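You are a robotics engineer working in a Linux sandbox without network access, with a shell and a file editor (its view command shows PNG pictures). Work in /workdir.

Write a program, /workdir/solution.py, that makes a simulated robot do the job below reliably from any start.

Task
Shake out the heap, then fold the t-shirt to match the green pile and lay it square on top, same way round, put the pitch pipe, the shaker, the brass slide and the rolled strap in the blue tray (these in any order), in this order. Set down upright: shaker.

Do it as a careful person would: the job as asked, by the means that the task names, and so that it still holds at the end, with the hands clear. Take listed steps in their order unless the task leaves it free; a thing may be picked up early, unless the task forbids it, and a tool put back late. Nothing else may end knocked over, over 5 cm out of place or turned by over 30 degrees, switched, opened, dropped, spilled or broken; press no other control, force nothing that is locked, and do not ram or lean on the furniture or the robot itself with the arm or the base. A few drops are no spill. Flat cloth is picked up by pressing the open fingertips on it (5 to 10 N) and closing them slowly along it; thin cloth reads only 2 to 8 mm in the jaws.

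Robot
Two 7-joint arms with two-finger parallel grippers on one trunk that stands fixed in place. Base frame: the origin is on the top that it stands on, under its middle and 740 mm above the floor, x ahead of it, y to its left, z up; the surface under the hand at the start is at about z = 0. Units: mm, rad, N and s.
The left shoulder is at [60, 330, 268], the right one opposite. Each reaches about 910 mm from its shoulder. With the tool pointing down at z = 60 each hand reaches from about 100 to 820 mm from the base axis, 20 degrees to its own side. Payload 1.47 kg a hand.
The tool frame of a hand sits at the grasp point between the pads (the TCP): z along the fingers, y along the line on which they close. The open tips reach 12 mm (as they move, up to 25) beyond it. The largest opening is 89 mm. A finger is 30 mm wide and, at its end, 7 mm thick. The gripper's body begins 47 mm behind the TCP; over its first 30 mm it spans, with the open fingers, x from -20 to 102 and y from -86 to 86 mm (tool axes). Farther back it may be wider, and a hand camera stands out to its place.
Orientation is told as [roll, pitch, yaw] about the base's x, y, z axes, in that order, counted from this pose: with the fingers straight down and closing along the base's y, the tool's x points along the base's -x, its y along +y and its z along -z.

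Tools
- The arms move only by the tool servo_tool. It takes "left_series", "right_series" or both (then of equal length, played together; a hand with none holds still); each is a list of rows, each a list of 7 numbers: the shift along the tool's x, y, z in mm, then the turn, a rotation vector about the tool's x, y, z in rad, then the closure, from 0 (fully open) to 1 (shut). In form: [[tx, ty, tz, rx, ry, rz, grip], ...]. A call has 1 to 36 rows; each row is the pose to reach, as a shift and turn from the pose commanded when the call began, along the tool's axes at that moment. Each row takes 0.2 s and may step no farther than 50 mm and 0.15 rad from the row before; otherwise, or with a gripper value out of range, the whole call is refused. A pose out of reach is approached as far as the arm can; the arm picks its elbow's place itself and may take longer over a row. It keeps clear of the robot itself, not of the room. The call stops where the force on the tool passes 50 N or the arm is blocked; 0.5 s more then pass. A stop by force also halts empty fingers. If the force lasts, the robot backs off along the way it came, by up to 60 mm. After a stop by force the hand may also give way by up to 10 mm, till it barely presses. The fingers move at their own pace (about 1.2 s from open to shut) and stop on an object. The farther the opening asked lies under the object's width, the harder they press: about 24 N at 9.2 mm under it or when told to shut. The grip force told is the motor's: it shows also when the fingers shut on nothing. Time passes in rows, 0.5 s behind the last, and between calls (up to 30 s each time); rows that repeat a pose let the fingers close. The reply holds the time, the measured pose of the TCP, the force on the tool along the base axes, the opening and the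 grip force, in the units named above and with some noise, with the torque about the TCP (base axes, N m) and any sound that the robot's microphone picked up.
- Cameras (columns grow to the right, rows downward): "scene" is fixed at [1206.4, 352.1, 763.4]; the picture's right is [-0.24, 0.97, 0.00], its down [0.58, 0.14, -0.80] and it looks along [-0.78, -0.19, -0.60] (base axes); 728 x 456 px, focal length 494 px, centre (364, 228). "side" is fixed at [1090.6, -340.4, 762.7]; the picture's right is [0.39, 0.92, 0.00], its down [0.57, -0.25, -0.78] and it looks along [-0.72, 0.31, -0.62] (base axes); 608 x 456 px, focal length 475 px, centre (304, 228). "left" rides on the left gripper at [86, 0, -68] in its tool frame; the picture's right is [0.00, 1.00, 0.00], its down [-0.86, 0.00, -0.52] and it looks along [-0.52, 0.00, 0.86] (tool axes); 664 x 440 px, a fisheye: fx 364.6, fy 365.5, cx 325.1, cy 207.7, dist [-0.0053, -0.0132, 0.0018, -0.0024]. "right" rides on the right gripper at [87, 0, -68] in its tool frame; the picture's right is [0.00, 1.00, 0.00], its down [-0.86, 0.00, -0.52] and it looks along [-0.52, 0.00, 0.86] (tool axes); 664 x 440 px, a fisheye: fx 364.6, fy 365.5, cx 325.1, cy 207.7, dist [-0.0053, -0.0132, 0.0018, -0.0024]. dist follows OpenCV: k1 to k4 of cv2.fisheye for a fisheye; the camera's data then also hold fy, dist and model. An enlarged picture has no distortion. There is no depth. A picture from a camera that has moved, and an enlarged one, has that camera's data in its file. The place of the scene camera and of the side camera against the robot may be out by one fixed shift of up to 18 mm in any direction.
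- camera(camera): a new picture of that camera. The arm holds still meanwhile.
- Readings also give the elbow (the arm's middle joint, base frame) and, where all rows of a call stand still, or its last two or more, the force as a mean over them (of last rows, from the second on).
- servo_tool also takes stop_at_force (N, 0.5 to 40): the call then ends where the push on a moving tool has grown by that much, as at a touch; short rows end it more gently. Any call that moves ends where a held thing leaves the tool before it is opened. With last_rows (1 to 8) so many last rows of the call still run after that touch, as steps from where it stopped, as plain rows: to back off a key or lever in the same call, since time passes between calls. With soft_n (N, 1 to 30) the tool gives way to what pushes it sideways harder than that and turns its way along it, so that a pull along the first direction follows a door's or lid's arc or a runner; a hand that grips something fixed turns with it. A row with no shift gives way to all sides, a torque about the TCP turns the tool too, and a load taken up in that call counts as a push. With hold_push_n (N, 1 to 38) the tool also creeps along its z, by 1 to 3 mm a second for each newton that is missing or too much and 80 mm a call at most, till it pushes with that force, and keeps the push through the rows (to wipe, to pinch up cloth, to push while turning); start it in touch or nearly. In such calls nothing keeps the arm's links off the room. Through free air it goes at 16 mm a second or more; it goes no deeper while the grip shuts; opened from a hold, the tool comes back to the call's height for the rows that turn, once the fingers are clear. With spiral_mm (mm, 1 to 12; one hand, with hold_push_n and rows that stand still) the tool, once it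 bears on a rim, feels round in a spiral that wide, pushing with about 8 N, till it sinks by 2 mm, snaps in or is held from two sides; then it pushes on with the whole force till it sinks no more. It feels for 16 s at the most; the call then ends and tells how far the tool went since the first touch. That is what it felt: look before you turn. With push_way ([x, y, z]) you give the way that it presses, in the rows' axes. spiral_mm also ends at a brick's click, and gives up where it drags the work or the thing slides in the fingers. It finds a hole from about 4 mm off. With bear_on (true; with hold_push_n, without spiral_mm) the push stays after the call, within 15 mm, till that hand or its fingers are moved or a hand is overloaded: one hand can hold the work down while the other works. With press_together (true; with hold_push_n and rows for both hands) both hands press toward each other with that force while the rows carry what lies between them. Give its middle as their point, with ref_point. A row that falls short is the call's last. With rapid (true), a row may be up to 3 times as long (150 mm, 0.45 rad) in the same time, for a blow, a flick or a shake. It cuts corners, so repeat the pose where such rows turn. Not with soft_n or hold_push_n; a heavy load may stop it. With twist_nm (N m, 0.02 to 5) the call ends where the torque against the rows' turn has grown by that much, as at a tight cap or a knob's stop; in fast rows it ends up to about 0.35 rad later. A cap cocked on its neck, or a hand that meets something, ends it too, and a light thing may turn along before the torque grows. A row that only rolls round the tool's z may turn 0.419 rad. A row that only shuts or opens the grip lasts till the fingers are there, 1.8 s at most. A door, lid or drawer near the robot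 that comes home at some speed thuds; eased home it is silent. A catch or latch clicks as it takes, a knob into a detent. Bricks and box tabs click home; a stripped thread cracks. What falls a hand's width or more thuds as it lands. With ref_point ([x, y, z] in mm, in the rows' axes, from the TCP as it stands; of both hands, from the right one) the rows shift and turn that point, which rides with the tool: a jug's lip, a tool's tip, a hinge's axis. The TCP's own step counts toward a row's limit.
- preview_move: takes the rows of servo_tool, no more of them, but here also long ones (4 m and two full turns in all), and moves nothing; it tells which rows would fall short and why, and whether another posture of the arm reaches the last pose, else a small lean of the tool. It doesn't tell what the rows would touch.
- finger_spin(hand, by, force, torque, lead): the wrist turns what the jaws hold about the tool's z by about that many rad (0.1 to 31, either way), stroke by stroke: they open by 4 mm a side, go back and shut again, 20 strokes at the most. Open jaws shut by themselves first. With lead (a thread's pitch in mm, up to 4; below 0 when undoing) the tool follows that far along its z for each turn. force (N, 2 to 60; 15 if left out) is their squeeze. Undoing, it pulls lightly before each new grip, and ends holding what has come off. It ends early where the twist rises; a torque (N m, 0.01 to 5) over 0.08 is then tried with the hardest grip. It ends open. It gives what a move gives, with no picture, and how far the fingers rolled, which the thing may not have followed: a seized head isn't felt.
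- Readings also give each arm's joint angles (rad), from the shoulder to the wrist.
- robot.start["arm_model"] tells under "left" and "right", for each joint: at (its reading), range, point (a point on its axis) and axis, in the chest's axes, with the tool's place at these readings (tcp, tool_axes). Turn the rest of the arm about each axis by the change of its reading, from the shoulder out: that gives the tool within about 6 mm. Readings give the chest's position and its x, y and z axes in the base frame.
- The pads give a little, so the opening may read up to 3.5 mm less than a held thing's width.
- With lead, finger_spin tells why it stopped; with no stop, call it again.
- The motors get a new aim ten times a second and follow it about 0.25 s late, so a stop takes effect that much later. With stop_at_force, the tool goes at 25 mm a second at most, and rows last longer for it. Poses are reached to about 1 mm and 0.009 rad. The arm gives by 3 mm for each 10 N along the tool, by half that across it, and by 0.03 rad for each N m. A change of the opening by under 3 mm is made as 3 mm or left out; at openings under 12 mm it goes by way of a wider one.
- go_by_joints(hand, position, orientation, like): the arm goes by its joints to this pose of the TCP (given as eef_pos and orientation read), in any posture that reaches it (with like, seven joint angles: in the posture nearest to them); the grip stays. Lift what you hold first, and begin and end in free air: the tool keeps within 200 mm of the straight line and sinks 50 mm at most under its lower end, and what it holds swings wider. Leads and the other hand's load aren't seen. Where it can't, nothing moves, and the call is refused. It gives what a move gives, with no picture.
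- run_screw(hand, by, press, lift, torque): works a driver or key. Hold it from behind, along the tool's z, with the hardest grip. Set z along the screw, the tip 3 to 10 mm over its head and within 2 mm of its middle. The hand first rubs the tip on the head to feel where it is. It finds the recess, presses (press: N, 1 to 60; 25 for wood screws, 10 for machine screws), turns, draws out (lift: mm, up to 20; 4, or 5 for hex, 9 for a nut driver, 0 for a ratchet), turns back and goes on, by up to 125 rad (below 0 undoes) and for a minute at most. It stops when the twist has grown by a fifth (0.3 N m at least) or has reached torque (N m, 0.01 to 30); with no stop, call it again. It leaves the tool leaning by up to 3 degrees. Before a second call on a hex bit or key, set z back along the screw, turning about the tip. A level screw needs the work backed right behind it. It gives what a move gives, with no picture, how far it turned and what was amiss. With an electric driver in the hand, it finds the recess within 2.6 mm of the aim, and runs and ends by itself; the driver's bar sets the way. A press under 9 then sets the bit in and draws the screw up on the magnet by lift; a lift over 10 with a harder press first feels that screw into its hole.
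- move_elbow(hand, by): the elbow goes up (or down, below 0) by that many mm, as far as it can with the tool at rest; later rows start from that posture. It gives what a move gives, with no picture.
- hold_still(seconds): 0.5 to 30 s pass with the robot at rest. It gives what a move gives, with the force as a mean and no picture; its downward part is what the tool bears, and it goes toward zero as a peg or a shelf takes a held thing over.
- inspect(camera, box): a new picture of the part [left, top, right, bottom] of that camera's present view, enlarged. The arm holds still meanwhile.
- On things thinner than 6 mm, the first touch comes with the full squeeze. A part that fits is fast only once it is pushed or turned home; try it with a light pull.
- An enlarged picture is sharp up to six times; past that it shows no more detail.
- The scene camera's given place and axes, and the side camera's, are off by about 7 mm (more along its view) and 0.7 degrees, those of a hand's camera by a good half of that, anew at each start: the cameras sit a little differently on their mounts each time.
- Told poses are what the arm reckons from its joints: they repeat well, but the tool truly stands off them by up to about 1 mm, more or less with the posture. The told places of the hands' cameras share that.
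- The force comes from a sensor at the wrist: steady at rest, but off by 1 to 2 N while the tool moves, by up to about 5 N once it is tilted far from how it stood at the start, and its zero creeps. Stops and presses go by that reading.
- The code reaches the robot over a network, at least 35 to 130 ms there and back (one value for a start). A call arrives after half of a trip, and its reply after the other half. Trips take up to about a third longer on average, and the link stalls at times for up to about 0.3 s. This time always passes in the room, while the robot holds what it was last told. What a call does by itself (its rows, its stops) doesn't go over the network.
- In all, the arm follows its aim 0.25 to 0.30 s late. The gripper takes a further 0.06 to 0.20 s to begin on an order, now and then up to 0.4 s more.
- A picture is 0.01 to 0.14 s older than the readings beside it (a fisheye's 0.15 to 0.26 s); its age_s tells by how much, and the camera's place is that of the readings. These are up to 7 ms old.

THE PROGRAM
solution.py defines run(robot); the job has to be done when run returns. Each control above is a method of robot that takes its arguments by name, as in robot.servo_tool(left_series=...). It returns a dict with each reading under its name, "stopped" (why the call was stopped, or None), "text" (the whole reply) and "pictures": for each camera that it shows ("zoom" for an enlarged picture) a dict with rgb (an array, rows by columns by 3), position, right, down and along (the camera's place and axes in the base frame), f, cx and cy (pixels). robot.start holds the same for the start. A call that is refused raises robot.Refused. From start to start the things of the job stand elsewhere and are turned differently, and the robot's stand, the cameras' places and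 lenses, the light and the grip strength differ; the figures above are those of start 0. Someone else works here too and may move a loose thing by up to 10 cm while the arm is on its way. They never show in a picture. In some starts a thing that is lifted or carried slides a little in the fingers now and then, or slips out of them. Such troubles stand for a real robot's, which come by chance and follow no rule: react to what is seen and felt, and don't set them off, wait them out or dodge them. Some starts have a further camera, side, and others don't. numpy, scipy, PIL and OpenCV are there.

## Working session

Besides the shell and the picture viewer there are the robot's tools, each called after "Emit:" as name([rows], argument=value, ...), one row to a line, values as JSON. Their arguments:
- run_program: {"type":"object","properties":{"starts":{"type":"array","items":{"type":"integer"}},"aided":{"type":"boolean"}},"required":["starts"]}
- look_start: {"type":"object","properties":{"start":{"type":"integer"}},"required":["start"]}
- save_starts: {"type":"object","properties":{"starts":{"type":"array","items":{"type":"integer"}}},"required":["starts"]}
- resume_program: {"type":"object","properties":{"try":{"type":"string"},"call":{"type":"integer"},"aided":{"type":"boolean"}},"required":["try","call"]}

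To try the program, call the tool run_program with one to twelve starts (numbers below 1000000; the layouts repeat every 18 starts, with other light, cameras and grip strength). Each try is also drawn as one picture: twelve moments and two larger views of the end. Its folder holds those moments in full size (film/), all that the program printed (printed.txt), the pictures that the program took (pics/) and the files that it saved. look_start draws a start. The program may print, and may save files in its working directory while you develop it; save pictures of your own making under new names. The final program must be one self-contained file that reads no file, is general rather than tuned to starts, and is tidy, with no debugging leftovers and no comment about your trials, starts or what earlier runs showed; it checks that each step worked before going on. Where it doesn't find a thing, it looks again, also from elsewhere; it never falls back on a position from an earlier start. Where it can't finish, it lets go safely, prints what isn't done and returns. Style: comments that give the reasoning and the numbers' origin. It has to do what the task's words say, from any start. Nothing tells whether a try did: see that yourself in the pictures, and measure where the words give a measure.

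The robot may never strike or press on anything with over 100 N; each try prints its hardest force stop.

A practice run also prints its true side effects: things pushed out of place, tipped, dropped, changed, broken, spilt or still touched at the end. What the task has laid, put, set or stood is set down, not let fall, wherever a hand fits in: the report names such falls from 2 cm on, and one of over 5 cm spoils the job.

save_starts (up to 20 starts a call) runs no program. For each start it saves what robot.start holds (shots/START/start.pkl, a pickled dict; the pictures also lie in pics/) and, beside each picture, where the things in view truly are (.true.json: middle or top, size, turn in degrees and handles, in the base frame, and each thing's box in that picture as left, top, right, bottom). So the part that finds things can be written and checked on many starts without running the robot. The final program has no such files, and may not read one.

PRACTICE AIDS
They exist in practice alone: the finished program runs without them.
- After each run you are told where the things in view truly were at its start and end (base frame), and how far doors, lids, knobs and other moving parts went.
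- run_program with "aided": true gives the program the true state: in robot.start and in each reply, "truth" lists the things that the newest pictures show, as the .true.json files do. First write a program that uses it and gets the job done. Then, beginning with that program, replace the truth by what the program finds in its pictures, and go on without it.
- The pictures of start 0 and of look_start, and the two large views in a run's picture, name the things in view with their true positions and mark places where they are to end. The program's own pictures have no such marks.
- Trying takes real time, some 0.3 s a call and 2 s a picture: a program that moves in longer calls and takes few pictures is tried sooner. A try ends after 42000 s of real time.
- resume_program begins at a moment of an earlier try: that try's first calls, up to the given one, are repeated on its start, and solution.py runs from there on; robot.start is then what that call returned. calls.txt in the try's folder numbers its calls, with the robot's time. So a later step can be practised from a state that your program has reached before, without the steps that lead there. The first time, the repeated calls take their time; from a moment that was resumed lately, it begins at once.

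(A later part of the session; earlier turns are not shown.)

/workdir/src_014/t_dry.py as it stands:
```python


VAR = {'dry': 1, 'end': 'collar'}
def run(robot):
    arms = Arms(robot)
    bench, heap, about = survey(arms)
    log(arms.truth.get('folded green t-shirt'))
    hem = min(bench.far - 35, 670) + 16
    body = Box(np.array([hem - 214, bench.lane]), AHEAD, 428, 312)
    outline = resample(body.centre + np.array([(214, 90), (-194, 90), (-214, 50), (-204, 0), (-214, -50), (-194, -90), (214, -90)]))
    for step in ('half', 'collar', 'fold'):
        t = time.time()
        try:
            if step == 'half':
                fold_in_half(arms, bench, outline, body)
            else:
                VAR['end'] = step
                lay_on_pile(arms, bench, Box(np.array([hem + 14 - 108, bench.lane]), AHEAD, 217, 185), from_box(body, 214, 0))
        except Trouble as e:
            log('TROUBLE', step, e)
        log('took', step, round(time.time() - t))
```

View /workdir/viz/s.jpg

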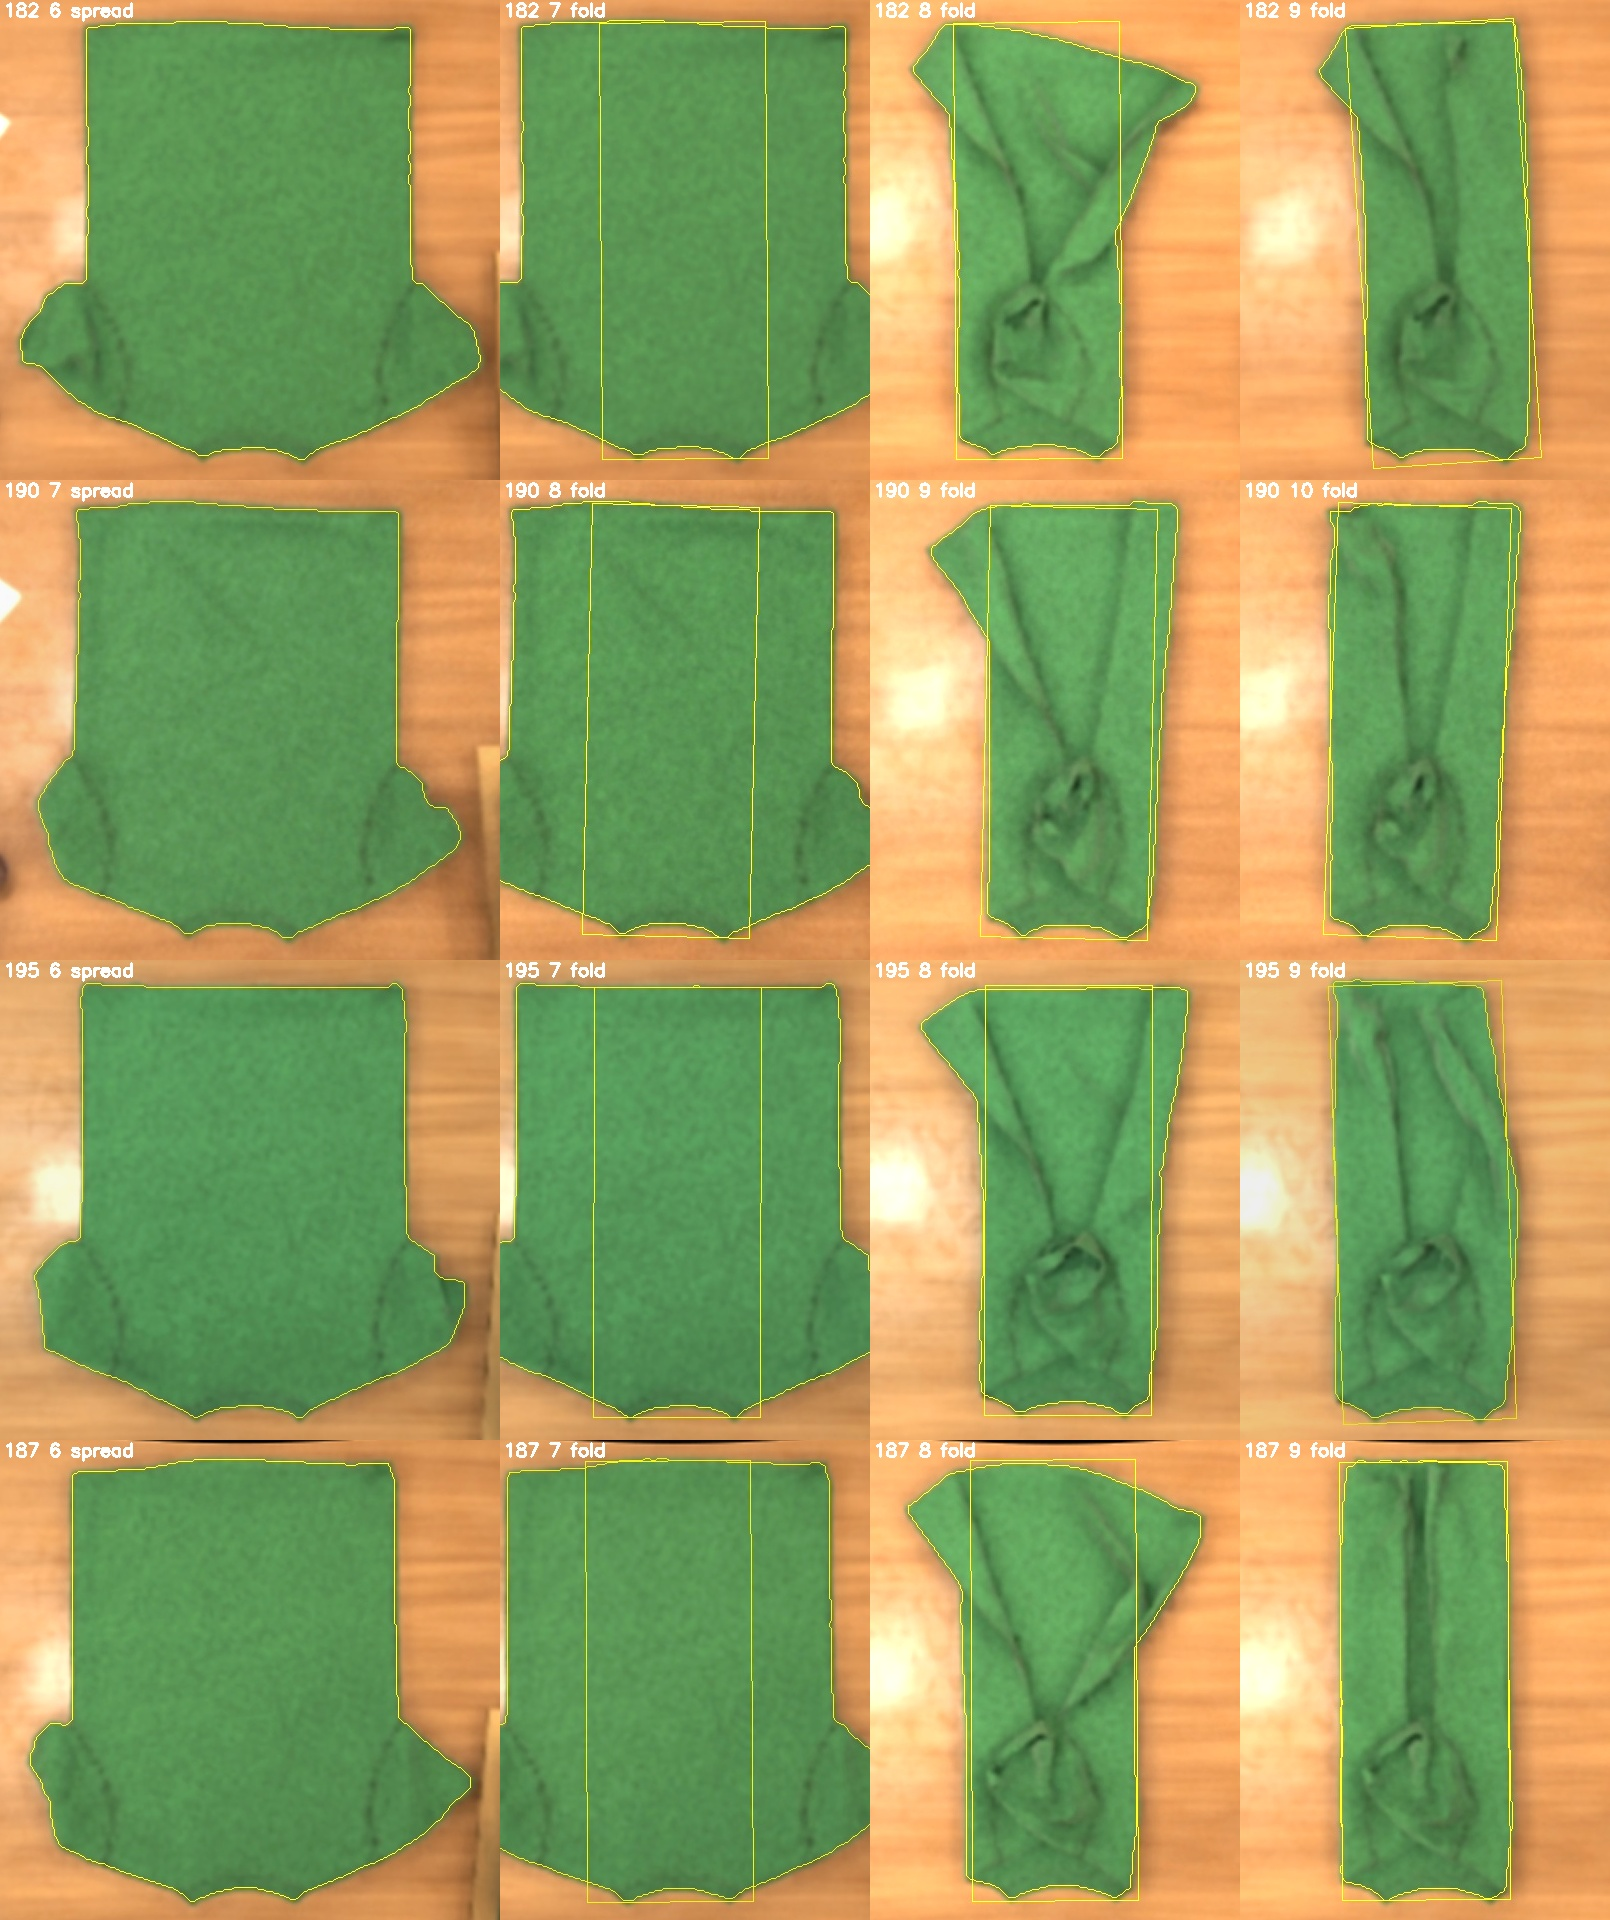

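View /workdir/runs/017_start182/film.png

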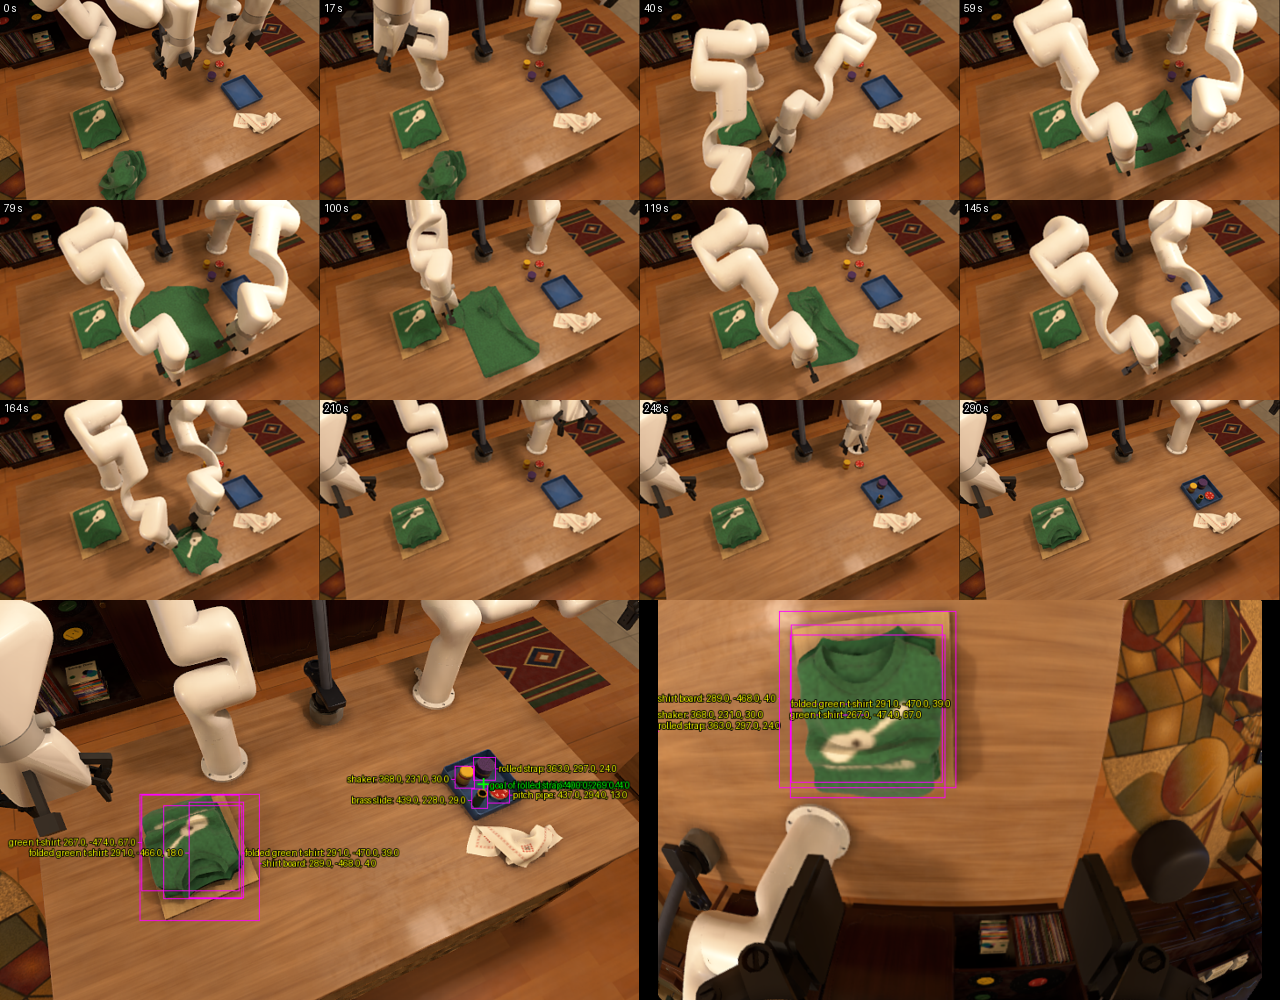

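```bash
cd /workdir; cat src/t_dry.py; grep -h "^transfer" runs/017_start*/log.txt | cut -c1-220;  sed -n '/^PACKET/,/^LAID/p' runs/017_start196/log.txt | cut -c1-260;  sed -n '/^PACKET/,/^LAID/p' runs/017_start192/log.txt | cut -c1-260
```

```text
VAR = {'dry': 1}
def dry_run(arms, paths):
    arms.travel({hand: approach(hand, poses[0]) for hand, poses in paths.items()}, clear=150)
    arms.go({hand: [moved(p, up=max(45 - p[2], 0), opening=38) for p in poses] for hand, poses in paths.items()})
    log('DRY END', [round(distance(arms.aim[h][:3], paths[h][-1][:3])) for h in paths])


def run(robot):
    arms = Arms(robot)
    arms.calibrate = lambda spots: None
    bench, heap, about = survey(arms)
    log(arms.truth.get('folded green t-shirt'))
    hem = min(bench.far - 35, 670) + 16
    body = Box(np.array([hem - 214, bench.lane]), AHEAD, 428, 186)
    outline = resample(body.centre + np.array([(214, 90), (-194, 90), (-214, 50), (-204, 0), (-214, -50), (-194, -90), (214, -90)]))
    packet = Box(np.array([hem + 22 - 110, bench.lane]), AHEAD, 220, 188)
    for step in ('half', 'fold'):
        t = time.time()
        try:
            if step == 'half':
                fold_in_half(arms, bench, outline, body)
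                arms.look(packet.centre + [20, 0], 450)
            else:
                lay_on_pile(arms, bench, resample(box_corners(packet)), packet)
                arms.look(bench.pile.centre + [20, 0], 450)
        except Trouble as e:
            log('TROUBLE', step, e)
        log('took', step, round(time.time() - t))
transfer Box(centre=array([577.73,  45.15]), axis=array([1.  , 0.09]), length=241.93738064087069, width=175.41340802154866) 205.93738064087069 [485.3  36.4   4. ] [ 209.08 -318.61   58.2 ]
transfer Box(centre=array([571.59, -96.66]), axis=array([0.99, 0.15]), length=236.6484581031749, width=178.03425660388524) 200.6484581031749 [ 486.25 -109.52    4.  ] [ 210.9  -476.54   58.5 ]
transfer Box(centre=array([598.  , 117.06]), axis=array([1.  , 0.06]), length=229.56296148653382, width=158.45522006437932) 193.56296148653382 [507.68 111.25   4.  ] [ 283.46 -256.04   58.3 ]
transfer Box(centre=array([572.1 , 263.32]), axis=array([ 1.  , -0.01]), length=210.73875933567888, width=170.82179137283813) 180.17049196039846 [490.69 264.31   4.  ] [195.58 -86.77  58.7 ]
transfer Box(centre=array([600.82, 100.61]), axis=array([1.  , 0.06]), length=226.1218428067442, width=168.6842960843984) 190.1218428067442 [514.34  95.53   4.  ] [ 293.29 -261.71   57.7 ]
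transfer Box(centre=array([609.04, -48.  ]), axis=array([ 1.  , -0.06]), length=229.55809063351893, width=182.6890066656559) 193.55809063351893 [519.31 -42.67   4.  ] [ 250.32 -404.68   58.  ]
transfer Box(centre=array([611.08,  16.1 ]), axis=array([1.  , 0.04]), length=230.91590017490984, width=174.21292429813056) 194.91590017490984 [520.27  12.44   4.  ] [ 257.5  -417.48   57.1 ]
transfer Box(centre=array([612.07,  25.63]), axis=array([ 1.  , -0.01]), length=234.36498834714513, width=156.63608698547273) 198.36498834714513 [520.68  26.1    4.  ] [ 267.86 -345.04   58.3 ]
transfer Box(centre=array([574.79, 156.1 ]), axis=array([0.99, 0.14]), length=212.08268727324042, width=175.1328597439786) 181.6910899508215 [496.72 144.94   4.  ] [ 224.21 -208.77   58.3 ]
transfer Box(centre=array([ 516.47, -195.77]), axis=array([1.  , 0.05]), length=197.9485027361871, width=171.11364911912534) 182.5951796063124 [ 443.93 -199.39    4.  ] [ 166.57 -544.93   58.  ]
transfer Box(centre=array([619.46, 119.9 ]), axis=array([ 1.  , -0.05]), length=229.8054861732088, width=157.61543912293513) 193.8054861732088 [530.86 124.44   4.  ] [ 265.86 -260.66   56.7 ]
PACKET Box(centre=array([ 516.49, -196.29]), axis=array([1.  , 0.03]), length=197.9485027361871, width=175.1324507026045) 00:21:41
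  t=166.4 dt=3.1 wall=11 n=7 {'rapid': True} l:[330.7, 582.0, 380.3] e=2 F[0.7, -0.2, -0.4] w=88.7 E[23, 293, 560] r:[205.3, -572.7, 356.8] e=2 F[-0.3, -0.3, 0.0] w=88.7 E[-177, -296, 445]
SKETCH 11 near [  60. -850.] (740, 1700) 00:21:55
transfer Box(centre=array([ 516.47, -195.77]), axis=array([1.  , 0.05]), length=197.9485027361871, width=171.11364911912534) 182.5951796063124 [ 443.93 -199.39    4.  ] [ 166.57 -544.93   58.  ]
  t=168.0 dt=1.6 wall=5 n=3 {'rapid': True} l:[330.9, 581.9, 380.2] e=2 F[0.4, -0.1, -0.3] w=88.7 E[23, 293, 560] r:[333.2, -579.8, 380.8] e=3 F[-0.2, -0.2, -0.4] w=88.7 E[-19, -352, 554]
HOLD 0.23 (1, 0.78, 0) 0.04 (-1, 0.15, 0)
  t=172.3 dt=4.3 wall=10 n=9 {'rapid': True} l:[436.7, -127.6, 130.6] e=4 F[0.4, 0.1, -0.1] w=39.4 E[209, 277, 520] r:[447.3, -263.2, 130.3] e=0 F[-0.2, -0.2, 0.0] w=40.5 E[80, -323, 565]
  t=173.7 dt=1.4 wall=46 n=4  l:[438.2, -128.2, 34.3] e=3 F[0.5, 0.7, 6.3] w=40.1 E[287, 278, 453] r:[448.4, -263.9, 32.5] e=3 F[-0.9, -0.7, 3.7] w=40.5 E[155, -324, 550]
  t=175.7 dt=2.0 wall=165 n=1  l:[439.2, -128.5, 35.3] e=4 F[1.6, -1.1, 6.1] w=8.2 E[287, 278, 453] r:[449.6, -263.5, 33.2] e=4 F[-0.3, 0.3, 6.6] w=8.2 E[155, -324, 550]
  t=184.7 dt=9.0 wall=576 n=35  l:[187.3, -473.3, 87.6] e=4 F[1.1, -1.4, 2.1] w=7.5 E[201, 78, 337] r:[146.6, -609.5, 86.7] e=3 F[1.8, 2.6, 4.1] w=7.5 E[0, -320, 559]
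  t=190.0 dt=5.3 wall=138 n=20  l:[617.9, -62.2, 296.9] e=2 F[0.7, -0.5, 0.2] w=50.0 E[299, 388, 434] r:[633.4, -310.7, 296.6] e=2 F[-0.3, -0.4, 0.0] w=50.0 E[209, -340, 525]
  t=192.4 dt=2.4 wall=8 n=9 {'rapid': True} l:[331.0, 581.9, 380.5] e=2 F[0.3, -0.2, 0.0] w=88.7 E[-56, 484, 494] r:[206.6, -572.0, 356.0] e=1 F[-0.2, -0.5, -0.4] w=88.7 E[-173, -291, 449]
SKETCH 12 near [  60. -850.] (740, 1700) 00:38:36
LAID Box(centre=array([ 236.48, -576.72]), axis=array([ 0.95, -0.32]), length=234.31286759458442, width=189.46914060680928) [-119.68 -101.28] [114.75  88.47] Box(centre=array([ 241.42, -571.1 ]), axis=array([ 0.94, -0.33]), length=218.5951796063124, width=180.
PACKET Box(centre=array([611.06,  13.59]), axis=array([ 1.  , -0.01]), length=230.91590017490984, width=185.26524798567743) 00:24:18
  t=190.7 dt=3.3 wall=11 n=8 {'rapid': True} l:[331.7, 580.7, 380.6] e=2 F[-0.2, -0.4, 0.0] w=88.9 E[51, 266, 558] r:[293.1, -383.6, 355.7] e=1 F[-0.1, -0.8, -0.3] w=88.9 E[-90, -123, 420]
SKETCH 12 near [  60. -850.] (740, 1700) 00:24:32
transfer Box(centre=array([611.08,  16.1 ]), axis=array([1.  , 0.04]), length=230.91590017490984, width=174.21292429813056) 194.91590017490984 [520.27  12.44   4.  ] [ 257.5  -417.48   57.1 ]
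  t=193.1 dt=2.4 wall=7 n=3 {'rapid': True} l:[329.7, 582.0, 380.5] e=2 F[-0.2, -0.2, -0.2] w=88.9 E[51, 265, 558] r:[329.0, -579.7, 379.6] e=1 F[0.2, -0.8, -0.1] w=88.9 E[46, -270, 559]
HOLD 0.63 (1, 0.78, -0.4) 0.04 (-1, 0.15, 0)
  t=198.8 dt=5.7 wall=10 n=10 {'rapid': True} l:[523.2, 81.9, 133.3] e=2 F[0.1, -0.4, -0.6] w=40.0 E[236, 378, 504] r:[523.2, -51.1, 130.7] e=1 F[0.2, -0.6, -0.1] w=40.5 E[111, -113, 465]
  t=200.2 dt=1.4 wall=48 n=4  l:[523.8, 82.7, 34.4] e=3 F[-1.8, -0.2, 5.2] w=40.5 E[282, 387, 457] r:[524.3, -49.9, 33.6] e=4 F[-0.9, 0.0, 5.1] w=40.7 E[132, -88, 426]
  t=202.5 dt=2.3 wall=173 n=1  l:[524.8, 81.7, 34.9] e=3 F[0.1, -1.9, 4.7] w=6.4 E[282, 387, 457] r:[525.1, -49.7, 35.0] e=6 F[1.1, 0.9, 7.0] w=8.4 E[132, -88, 426]
  t=209.9 dt=7.4 wall=476 n=34  l:[233.2, -347.6, 88.8] e=4 F[1.0, -3.0, 2.4] w=5.9 E[184, 132, 452] r:[285.5, -477.2, 88.1] e=4 F[0.4, 4.2, 10.3] w=7.3 E[92, -210, 539]
  t=214.9 dt=5.0 wall=84 n=21  l:[710.4, 148.4, 309.7] e=2 F[-0.3, -0.8, 0.0] w=49.9 E[299, 383, 437] r:[716.1, -102.4, 308.1] e=1 F[-0.1, -0.7, -0.3] w=49.9 E[262, -190, 436]
  t=217.6 dt=2.7 wall=8 n=10 {'rapid': True} l:[330.1, 581.5, 380.6] e=2 F[-0.1, -0.2, -0.2] w=88.9 E[51, 268, 559] r:[292.8, -384.4, 355.6] e=1 F[0.1, -0.7, -0.2] w=88.4 E[-125, -160, 429]
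SKETCH 13 near [  60. -850.] (740, 1700) 00:39:23
LAID Box(centre=array([ 330.57, -384.04]), axis=array([0.92, 0.38]), length=218.02657936346583, width=197.26788888483117) [-107.84  -99.09] [111.76  98.16] Box(centre=array([ 329.45, -385.47]), axis=array([0.91, 0.41]), length=217.5034656671187, width=180.3549
```

```bash
cd /workdir && ls && cat build.sh && wc -l src/*.py && cat src/a_core.py
```

```text
__pycache__
build.sh
dev
pics
runs
shots
solution.py
src
src_014
src_016
start0
viz
#!/bin/bash
# usage: build.sh [extra files]  -> development build
cd /workdir; cat src/a_core.py src/b_cloth.py src/c_things.py src/d_run.py "$@" > solution.py; python3 -m py_compile solution.py && wc -l solution.py
  510 src/a_core.py
  535 src/b_cloth.py
  292 src/c_things.py
   64 src/d_run.py
   30 src/t_dry.py
   15 src/t_things.py
    6 src/t_var.py
 1452 total
"""Shake out a t-shirt, fold it onto its pile, and put four small things in the tray.

All places come from the hand cameras. Their pictures are redrawn as plans seen from straight
above, so that outlines can be measured in the base frame. Units: mm, rad, N.
"""
import os, re, time  #D
from collections import namedtuple
from itertools import islice, permutations, product

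import cv2
import numpy as np
from scipy.optimize import least_squares
from scipy.spatial.transform import Rotation

HANDS = ("left", "right")
SIDE = {"left": 1, "right": -1}
AHEAD = np.array([1.0, 0.0])
# From the robot's description and its arm model.
SHOULDER = {"left": np.array([60.0, 330.0]), "right": np.array([60.0, -330.0])}
SHOULDER_Z = 268.0
WRIST_BACK, WRIST_ASIDE = 247.0, 76.0  # the wrist's place behind and beside the TCP
ARM_SPAN = 622.0                       # shoulder to wrist, just short of a stretched elbow
ARM_FOLDED = 205.0                     # the wrist's least distance from the arm's upright axis
FULL_OPENING = 89.0
FINGER_HALF_WIDTH = 15.0
TIPS_APART = 102.0                     # middle to middle, with the jaws fully open
TOOL_DOWN = np.diag([-1.0, 1.0, -1.0])
MOUNT_SPREAD = np.array([0.007, 0.007, 4, 4])  # how far a hand camera may be off, in rad and mm


class Trouble(Exception):
    """A step did not work."""


def log(*a):  #D
    with open('log.txt', 'a') as f: print(*a, file=f)  #D
np.set_printoptions(precision=2, suppress=True, linewidth=200, legacy='1.25')  #D
import signal  #D
def _stuck(*a): raise SystemError('too much processor time')  #D
try: signal.signal(signal.SIGVTALRM, _stuck)  #D
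except ValueError: pass  #D
signal.setitimer(signal.ITIMER_VIRTUAL, 400, 5)  #D
START = int((re.search(r'start(\d+)', os.getcwd()) or [0, 0])[1])  #D
# ---------------------------------------------------------------- plane geometry

Box = namedtuple("Box", "centre axis length width")


def unit(v):
    return np.asarray(v, float) / (np.linalg.norm(v) + 1e-9)


def perp(v):
    return np.array([-v[1], v[0]])


def heading(v):
    return np.arctan2(v[1], v[0])


def way_of(angle):
    return np.array([np.cos(angle), np.sin(angle)])


def wrap(angle):
    return (angle + np.pi) % (2 * np.pi) - np.pi


def distance(a, b):
    return np.linalg.norm(np.subtract(a, b), axis=-1)


def turned(v, angle):
    return np.cos(angle) * np.asarray(v) + np.sin(angle) * perp(v)


def hull(points):
    return cv2.convexHull(np.float32(points))[:, 0]


def area(outline):
    return cv2.contourArea(np.float32(outline))


def resample(outline):
    """Points 2 mm apart, running anticlockwise: the inside lies to their left."""
    if cv2.contourArea(np.float32(outline), True) < 0:
        outline = outline[::-1]
    p = np.vstack([outline, outline[:1]])
    run = np.r_[0, np.cumsum(distance(p[1:], p[:-1]))]
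    at = np.arange(0, run[-1], 2.0)
    return np.c_[np.interp(at, run, p[:, 0]), np.interp(at, run, p[:, 1])]


def box_along(outline, axis):
    u, v = outline @ axis, outline @ perp(axis)
    centre = (u.max() + u.min()) / 2 * axis + (v.max() + v.min()) / 2 * perp(axis)
    return Box(centre, axis, np.ptp(u), np.ptp(v))


def box_of(outline, near=AHEAD):
    """The smallest rectangle round an outline, with its axis as near to `near` as may be."""
    angle = np.radians(cv2.minAreaRect(np.float32(outline))[2])
    return box_along(outline, max((way_of(angle + k * np.pi / 2) for k in range(4)), key=lambda a: a @ near))


def box_fill(outline):
    box = box_of(outline)
    return area(outline) / (box.length * box.width)


def box_corners(box, margin=0.0):
    u, v = (box.length / 2 + margin) * box.axis, (box.width / 2 + margin) * perp(box.axis)
    return box.centre + np.array([u + v, v - u, -u - v, u - v])


def to_box(box, xy):
    return (np.asarray(xy) - box.centre) @ np.array([box.axis, perp(box.axis)]).T


def from_box(box, u, v):
    return box.centre + u * box.axis + v * perp(box.axis)


def outside_box(box, xy):
    """How far points lie outside a box; below zero inside it."""
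    return (np.abs(to_box(box, xy)) - [box.length / 2, box.width / 2]).max(-1)


# ---------------------------------------------------------------- pictures

def square(size):
    return np.ones((size, size), np.uint8)


def project(pic, points):
    """Pixels of points of the base frame in a hand camera's fisheye picture."""
    d = np.asarray(points, float) - pic["position"]
    x, y, z = d @ pic["right"], d @ pic["down"], d @ pic["along"]
    r = np.hypot(x, y) + 1e-9
    t = np.arctan2(r, z)
    scale = t * np.polyval([*pic["dist"][::-1], 1], t * t) / r
    return np.stack([pic["cx"] + pic["f"] * x * scale, pic["cy"] + pic["fy"] * y * scale], -1)


class Plan:
    """A picture redrawn from straight above, true for what lies on the level z.

    Rows run along x and columns along y; `span` is (x from, x to, y from, y to).
    """

    def __init__(self, pic, z, span=(60, 800, -850, 850), mm=2.0):
        self.eye, self.z, self.mm = np.asarray(pic["position"], float), z, mm
        self.origin = np.array([span[0], span[2]], float)
        x, y = np.meshgrid(np.arange(span[0], span[1], mm), np.arange(span[2], span[3], mm), indexing="ij")
        u, v = np.moveaxis(project(pic, np.dstack([x, y, np.full(x.shape, z)])).astype(np.float32), -1, 0)
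        rows, columns = pic["rgb"].shape[:2]
        self.seen = (u > 1) & (u < columns - 2) & (v > 1) & (v < rows - 2)
        self.rgb = cv2.remap(cv2.GaussianBlur(np.float32(pic["rgb"]), (0, 0), 0.7), u, v, cv2.INTER_LINEAR)
        r, g, b = np.moveaxis(self.rgb, -1, 0)
        # Wood, fingers and print all hold more red than green, the tray more blue.
        self.green = self.seen & (g > 1.05 * r + 2) & (g > 1.2 * b + 2)

    def on_level(self, points):
        """Where points in space show in this plan."""
        d = np.asarray(points, float) - self.eye
        return self.eye[:2] + d[..., :2] * (self.z - self.eye[2]) / d[..., 2:]

    def fill(self, polygon):
        cells = np.round((polygon - self.origin)[:, ::-1] / self.mm).astype(np.int32)
        return cv2.fillPoly(np.zeros(self.seen.shape, np.uint8), [cells], 1) > 0

    def shows_whole(self, outline):
        """Whether the outline keeps clear of the picture's edge."""
        inner = cv2.erode(np.uint8(self.seen), square(5), borderValue=0)
        return bool(inner[self.fill(outline)].all())

    def outlines(self, mask, least):
        """Outlines of the mask's patches of over `least` mm2, the largest first."""
        mask = cv2.morphologyEx(cv2.morphologyEx(np.uint8(mask), cv2.MORPH_OPEN, square(3)), cv2.MORPH_CLOSE, square(3))
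        found = [c[:, 0, ::-1] * self.mm + self.origin
                 for c in cv2.findContours(mask, cv2.RETR_EXTERNAL, cv2.CHAIN_APPROX_NONE)[0]]
        return sorted((resample(c) for c in found if area(c) > least), key=area, reverse=True)


def remounted(pic, error):
    """The picture with its camera turned about its own right and down, and shifted along its three axes."""
    axes = camera_axes(pic)
    right, down, along = (axes @ Rotation.from_rotvec([*error[:2], 0]).as_matrix()).T
    return {**pic, "position": pic["position"] + axes @ error[2:], "right": right, "down": down, "along": along}


def camera_axes(pic):
    return np.column_stack([pic["right"], pic["down"], pic["along"]])


def depth_error(pictures, tips):
    """How much farther forward a camera sits than told, from how wide apart the open fingers look.

    `tips` is the point midway between the fingertips at the time of the last picture.
    """
    # The fingers are all that stays dark in every picture.
    brightest = np.max([pic["rgb"][..., 1] for pic in pictures], 0)
    dark = cv2.morphologyEx(np.uint8(brightest < 0.45 * np.median(brightest)), cv2.MORPH_OPEN, square(7))
    (rows, columns), pic = np.nonzero(dark), pictures[-1]
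    u, v = (columns - pic["cx"]) / pic["f"], (rows - pic["cy"]) / pic["fy"]
    spread = 0.0
    for side in (1, -1):
        # The fingers rise from the picture's lower edge, about 0.45 rad to each side.
        finger = (np.abs(side * u - 0.45) < 0.2) & (v > 0)
        if not finger.any():
            return 0.0
        tip = finger & (v < v[finger].min() + 0.02)
        angle = np.hypot(u[tip], v[tip])
        spread += np.mean(side * u[tip] * np.tan(angle) / angle)
    error = (tips - pic["position"]) @ pic["along"] - TIPS_APART / spread
    return error if abs(error) < 25 else 0.0


def mount_error(pairs, forward):
    """The error of a camera's mount, from pairs of pictures taken at one spot but facing opposite ways.

    The error shifts the two plans of a pair against each other: a turn by more from higher up,
    a shift by the same from any height. A shift along the view doesn't show; it is given as `forward`.
    """
    level, sights = 20.0, []
    for pair in pairs:
        x, y, _ = pair[0]["position"]
        plans = [Plan(pic, level, (x - 220, x + 220, y - 220, y + 220), mm=1.0) for pic in pair]
        shared = plans[0].seen & plans[1].seen
        first, second = (np.uint8(np.clip(110 * p.rgb[..., 1] / np.median(p.rgb[..., 1][shared]), 0, 255)) for p in plans)
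        spots = cv2.goodFeaturesToTrack(first, 120, 0.02, 8, mask=cv2.erode(np.uint8(shared), square(41)), blockSize=7)
        if spots is None:
            continue
        there = cv2.calcOpticalFlowPyrLK(first, second, spots, None, winSize=(31, 31))[0]
        back = cv2.calcOpticalFlowPyrLK(second, first, there, None, winSize=(31, 31))[0]
        sure = distance(back, spots)[:, 0] < 0.7
        for pic, cells in zip(pair, (spots, there)):
            points = np.c_[cells[sure, 0, ::-1] + plans[0].origin, np.full(sure.sum(), level)]
            sights.append((pic, (points - pic["position"]) @ camera_axes(pic)))

    def misfit(error):
        places = []
        for pic, rays in sights:
            pic = remounted(pic, np.r_[error, forward])
            rays = rays @ camera_axes(pic).T
            places.append(pic["position"][:2] + rays[:, :2] * (level - pic["position"][2]) / rays[:, 2:])
        # The last term keeps near zero what the pictures leave open.
        return np.concatenate([(a - b).ravel() for a, b in zip(places[::2], places[1::2])] + [error / MOUNT_SPREAD])

    error = least_squares(misfit, np.zeros(4), loss="soft_l1", x_scale=MOUNT_SPREAD).x
    log('mount', error * np.repeat([57.3, 1], 2), round(forward, 1), [len(s[1]) for s in sights[::2]], np.median(np.abs(misfit(error * 0))), np.median(np.abs(misfit(error))))  #D
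    return np.r_[error, forward]


def sketch(name, plan, lines=(), points=()):  #D
    k = plan.mm  #D
    im = np.clip(cv2.resize(plan.rgb[:, :, ::-1], None, fx=k, fy=k, interpolation=cv2.INTER_CUBIC) * 1.2, 0, 255).astype(np.uint8)  #D
    cell = lambda xy: np.round((np.asarray(xy) - plan.origin)[..., ::-1] + k / 2).astype(np.int32)  #D
    for l in lines: cv2.polylines(im, [cell(l)], True, (0, 255, 255), 1)  #D
    for p in points: cv2.circle(im, tuple(int(v) for v in cell(p)), 4, (0, 0, 255), -1)  #D
    sketch.n = getattr(sketch, 'n', 0) + 1  #D
    cv2.imwrite(f'k{sketch.n:02d}_{name}.jpg', im[::-1, ::-1])  #D
    log('SKETCH', sketch.n, name, plan.origin, im.shape[:2], time.strftime('%H:%M:%S'))  #D
# ---------------------------------------------------------------- arms
# A pose is [x, y, z, lean x, lean y, yaw, closure]. The tool is turned by the yaw about the
# vertical and then tilted so that the fingers point the way of the lean, by the lean's length.

def other(hand):
    return "left" if hand == "right" else "right"


def hand_at(xy):
    return "left" if xy[1] > 0 else "right"


def closure(opening):
    return 1 - opening / FULL_OPENING


def tip_depth(opening):
    """How far the tips reach past the TCP: they swing on an arc, from 25 mm to 12 when open."""
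    return 25 - 13 * (max(opening - 25, 0) / 64) ** 2


def tool_axes(pose):
    tilt = Rotation.from_rotvec([pose[4], -pose[3], 0])
    return (tilt * Rotation.from_rotvec([0, 0, pose[5]])).as_matrix() @ TOOL_DOWN


def lean_and_yaw(orientation):
    axes = Rotation.from_euler("xyz", orientation).as_matrix() @ TOOL_DOWN
    lean = unit(axes[:2, 2]) * np.arccos(np.clip(-axes[2, 2], -1, 1))
    upright = Rotation.from_rotvec([-lean[1], lean[0], 0]).as_matrix() @ axes @ TOOL_DOWN
    return np.r_[lean, heading(upright[:2, 0])]


def yaw_for(hand, xy, camera_way):
    """The yaw that puts the camera on that side of the tool, the fingers closing across it.

    The last joint turns 350 degrees, centred on the camera pointing away from the shoulder.
    """
    middle = heading(np.asarray(xy[:2]) - SHOULDER[hand]) - np.pi
    return middle + wrap(heading(-np.asarray(camera_way)) - middle)


def lean_to_reach(hand, point, way=None, lean=(0, 0), span=ARM_SPAN, folded=ARM_FOLDED):
    """`lean`, changed as little as may be along `way` so that the arm is neither stretched nor cramped."""
    way = unit(np.asarray(point[:2]) - SHOULDER[hand]) if way is None else way
    changes = np.array(sorted(np.arange(-65, 66) * 0.02, key=abs))
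    leans = np.asarray(lean) + changes[:, None] * way
    tilt = np.linalg.norm(leans, axis=1, keepdims=True) + 1e-9
    fingers = np.hstack([leans / tilt * np.sin(tilt), -np.cos(tilt)])
    wrist = np.asarray(point[:3]) - WRIST_BACK * fingers - np.r_[SHOULDER[hand], SHOULDER_Z]
    along = (wrist * fingers).sum(1)
    reach = np.hypot(along, distance(wrist, along[:, None] * fingers) - WRIST_ASIDE)
    strain = np.maximum(np.maximum(reach - span, folded - np.hypot(wrist[:, 0], wrist[:, 1])), 0)
    return leans[np.argmin(strain)]


def make_pose(hand, point, camera_way, opening=0.0, lean=None):
    lean = lean_to_reach(hand, point) if lean is None else lean
    return np.r_[point, lean, yaw_for(hand, point, camera_way), closure(opening)]


def moved(pose, by=(0, 0), up=0.0, opening=None):
    pose = pose + np.r_[by, up, 0, 0, 0, 0]
    if opening is not None:
        pose[6] = closure(opening)
    return pose


def reaching(hand, pose):
    """The pose with what further lean the arm needs to get there."""
    return np.r_[pose[:3], lean_to_reach(hand, pose, lean=pose[3:5]), pose[5:]]


def aside(hand):
    """Where an idle hand waits, out of the other's way and view."""
    return make_pose(hand, [330, SIDE[hand] * 580, 380], AHEAD, FULL_OPENING)


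def in_turn(*stations):
    """From poses of the hands at each station to each hand's list of poses."""
    return {hand: [station[hand] for station in stations] for hand in stations[0]}


class Arms:
    """Moves the hands through poses of the base frame."""

    def __init__(self, robot):
        self.robot, self.reply, self.aim = robot, robot.start, {}
        self.mount = {hand: np.zeros(5) for hand in HANDS}
        for hand in HANDS:
            # A reading gives the yaw within a turn only; the vertical joints tell which turn.
            q = self.reply[hand + "_joint angles"]
            yaw = -SIDE[hand] * (q[0] + q[2] - q[4] - q[6]) - np.pi
            self.aim[hand] = np.r_[np.zeros(5), yaw, closure(self.opening(hand))]
            self.read_pose(hand)
        self.posture = {}
        self.travel({})
        self.posture = {hand: self.reply[hand + "_joint angles"] for hand in HANDS}

    def opening(self, hand):
        return self.reply[hand + "_width"]

    def upward_force(self, hand):
        return self.reply[hand + "_force"][2]

    def read_pose(self, hand):
        aim = self.aim[hand]
        aim[:3] = self.reply[hand + "_eef_pos"]
        aim[3:6] += wrap(lean_and_yaw(self.reply[hand + "_orientation"]) - aim[3:6])

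    def paths(self, goals, step=45.0, turn=0.14):
        """Straight runs through each hand's goals, cut into rows that keep the hands in step."""
        paths = {hand: [self.aim[hand]] for hand in goals}
        for station in zip(*(np.atleast_2d(poses) for poses in goals.values())):
            changes = [goal - path[-1] for goal, path in zip(station, paths.values())]
            rows = max(max(np.linalg.norm(d[:3]) / step, (np.hypot(d[3], d[4]) + abs(d[5])) / turn, 1) for d in changes)
            shares = np.linspace(0, 1, int(np.ceil(rows)) + 1)[1:, None]
            for change, path in zip(changes, paths.values()):
                path.extend(path[-1] + shares * change)
        return {hand: path[1:] for hand, path in paths.items()}

    def series(self, paths):
        arguments = {}
        for hand, path in paths.items():
            start, back = self.aim[hand], tool_axes(self.aim[hand]).T
            arguments[hand + "_series"] = [
                np.r_[back @ (pose[:3] - start[:3]), Rotation.from_matrix(back @ tool_axes(pose)).as_rotvec(),
                      np.clip(pose[6], 0, 1)].tolist() for pose in path]
        return arguments

    def play(self, paths, **options):
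        """Runs the rows; returns why they were stopped, or None."""
        for first in range(0, len(next(iter(paths.values()))), 36):
            part = {hand: path[first:first + 36] for hand, path in paths.items()}
            t0, w0 = self.reply['t'], time.time()  #D
            self.reply = self.robot.servo_tool(**self.series(part), **options)
            r = self.reply  #D
            note = [l[:190] for l in r["text"].split("\n") if not l.startswith(("left_", "right_", "t:", "chest", "stops so far")) and "joints allow" not in l]  #D
            log(f"  t={r['t']:.1f} dt={r['t']-t0:.1f} wall={time.time()-w0:.0f} n={len(next(iter(part.values())))}", options or "", *[f"{h[0]}:{r[h+'_eef_pos']} e={distance(r[h+'_eef_pos'], p[-1][:3]):.0f} F{r[h+'_force']} w={self.opening(h)} E{np.int32(r[h+'_elbow']).tolist()}" for h, p in part.items()], *note)  #D
            for hand, path in part.items():
                self.aim[hand] = path[-1].copy()
                # Pressing makes the arm give by a few mm; more than that means it fell short.
                if self.reply["stopped"] or distance(self.reply[hand + "_eef_pos"], path[-1][:3]) > 9:
                    self.read_pose(hand)
            if self.reply["stopped"]:
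                return self.reply["stopped"]
        return None

    def go(self, goals, step=45.0, turn=0.14, slack=40, **options):
        stopped = self.play(self.paths(goals, step, turn), **options)
        if stopped:
            raise Trouble("a move was stopped: " + str(stopped))
        if any(distance(self.aim[hand][:3], np.atleast_2d(poses)[-1, :3]) > slack for hand, poses in goals.items()):
            raise Trouble("a move fell short")

    def hurry(self, goals, slack=40):
        self.go(goals, step=110, turn=0.35, slack=slack, rapid=True)

    def feel(self, goals, step, force):
        """Goes toward the goals till the tool meets that force; tells whether it did."""
        return bool(self.play(self.paths(goals, step), stop_at_force=force))

    def grip(self, hands, opening):
        self.go({hand: moved(self.aim[hand], opening=opening) for hand in hands})

    def can_reach(self, goals):
        paths = self.paths(goals, step=150, turn=0.6)
        try:
            return "every row is in reach" in self.robot.preview_move(**self.series(paths))["text"]
        except self.robot.Refused:
            return False

    def travel(self, goals, clear=170):
        """Up over all that stands on the table and on through the goals; an idle hand stands aside."""
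        def route(hand):
            risen = reaching(hand, moved(self.aim[hand], up=max(clear - self.aim[hand][2], 0)))
            return [risen, *goals.get(hand, [aside(hand)] * max(map(len, goals.values()), default=1))]

        try:
            self.hurry({hand: route(hand) for hand in HANDS}, slack=12)
        except Trouble:
            log('UNTANGLE')  #D
            self.untangle()
            self.hurry({hand: route(hand) for hand in HANDS})

    def untangle(self):
        """Takes the arms aside by their joints; one may have to wait till the other has gone."""
        waiting = list(self.posture)
        for hand in waiting * 2:
            if hand not in waiting:
                continue
            pose = aside(hand)
            orientation = Rotation.from_matrix(tool_axes(pose) @ TOOL_DOWN).as_euler("xyz")
            try:
                self.reply = self.robot.go_by_joints(hand=hand, position=pose[:3].tolist(), orientation=orientation.tolist(),
                                                     like=list(self.posture[hand]))
            except self.robot.Refused as e:  #D
                log('refused', hand, e)  #D
                continue  #D
            except self.robot.Refused:
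                continue
            self.aim[hand][:6] = pose[:6]
            self.read_pose(hand)
            waiting.remove(hand)

    def picture(self, hand):
        r = self.robot.camera(camera=hand)  #D
        self.truth = {t['name']: t for t in r.get('truth') or []}  #D
        t = self.truth.get('green t-shirt')  #D
        if t: log('  TRUTH', t.get('own_corners'), t.get('neck'), t.get('top_z'), t.get('lies_open'))  #D
        return remounted(r["pictures"][hand], self.mount[hand])  #D
        return remounted(self.robot.camera(camera=hand)["pictures"][hand], self.mount[hand])

    def calibrate(self, spots):
        """Finds how each camera sits on its mount, over a spot where there is something to see."""
        pictures = {hand: [] for hand in spots}
        for height, side in ((600, 1), (300, 1), (300, -1), (600, -1)):
            self.travel({hand: [view_pose(hand, xy, height, side * perp(unit(xy - SHOULDER[hand])))] * 2
                         for hand, xy in spots.items()})
            for hand in spots:
                pictures[hand].append(self.picture(hand))
        for hand, (high, low, low_turned, high_turned) in pictures.items():
            tips = self.aim[hand][:3] + tool_axes(self.aim[hand]) @ [FINGER_HALF_WIDTH, 0, tip_depth(FULL_OPENING)]
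            self.mount[hand] = mount_error([(high, high_turned), (low, low_turned)], depth_error(pictures[hand], tips))

    def look(self, xy, height, hand=None):
        """A picture from that height over the place, or from as near to it as the arm gets."""
        hand = hand or hand_at(xy)
        # The pose is given twice, as rapid rows cut corners and the picture lags the readings.
        self.travel({hand: [view_pose(hand, xy, height)] * 2})
        return self.picture(hand)


def view_pose(hand, xy, height, way=AHEAD):
    """The camera is tilted 0.54 rad toward the fingers; a lean of 0.37 has it look nearly straight
    down, from 56 mm beside the TCP and 94 mm above it."""
    point, lean = np.r_[xy - 56 * way, height - 94.0], 0.37 * way
    for _ in range(50):
        # This high up, the arm is never cramped.
        needed = lean_to_reach(hand, point, lean=lean, folded=0)
        if distance(needed, lean) < 0.25:
            break
        point[:2] += 10 * unit(SHOULDER[hand] - point[:2])
    return make_pose(hand, point, way, FULL_OPENING, needed)
```

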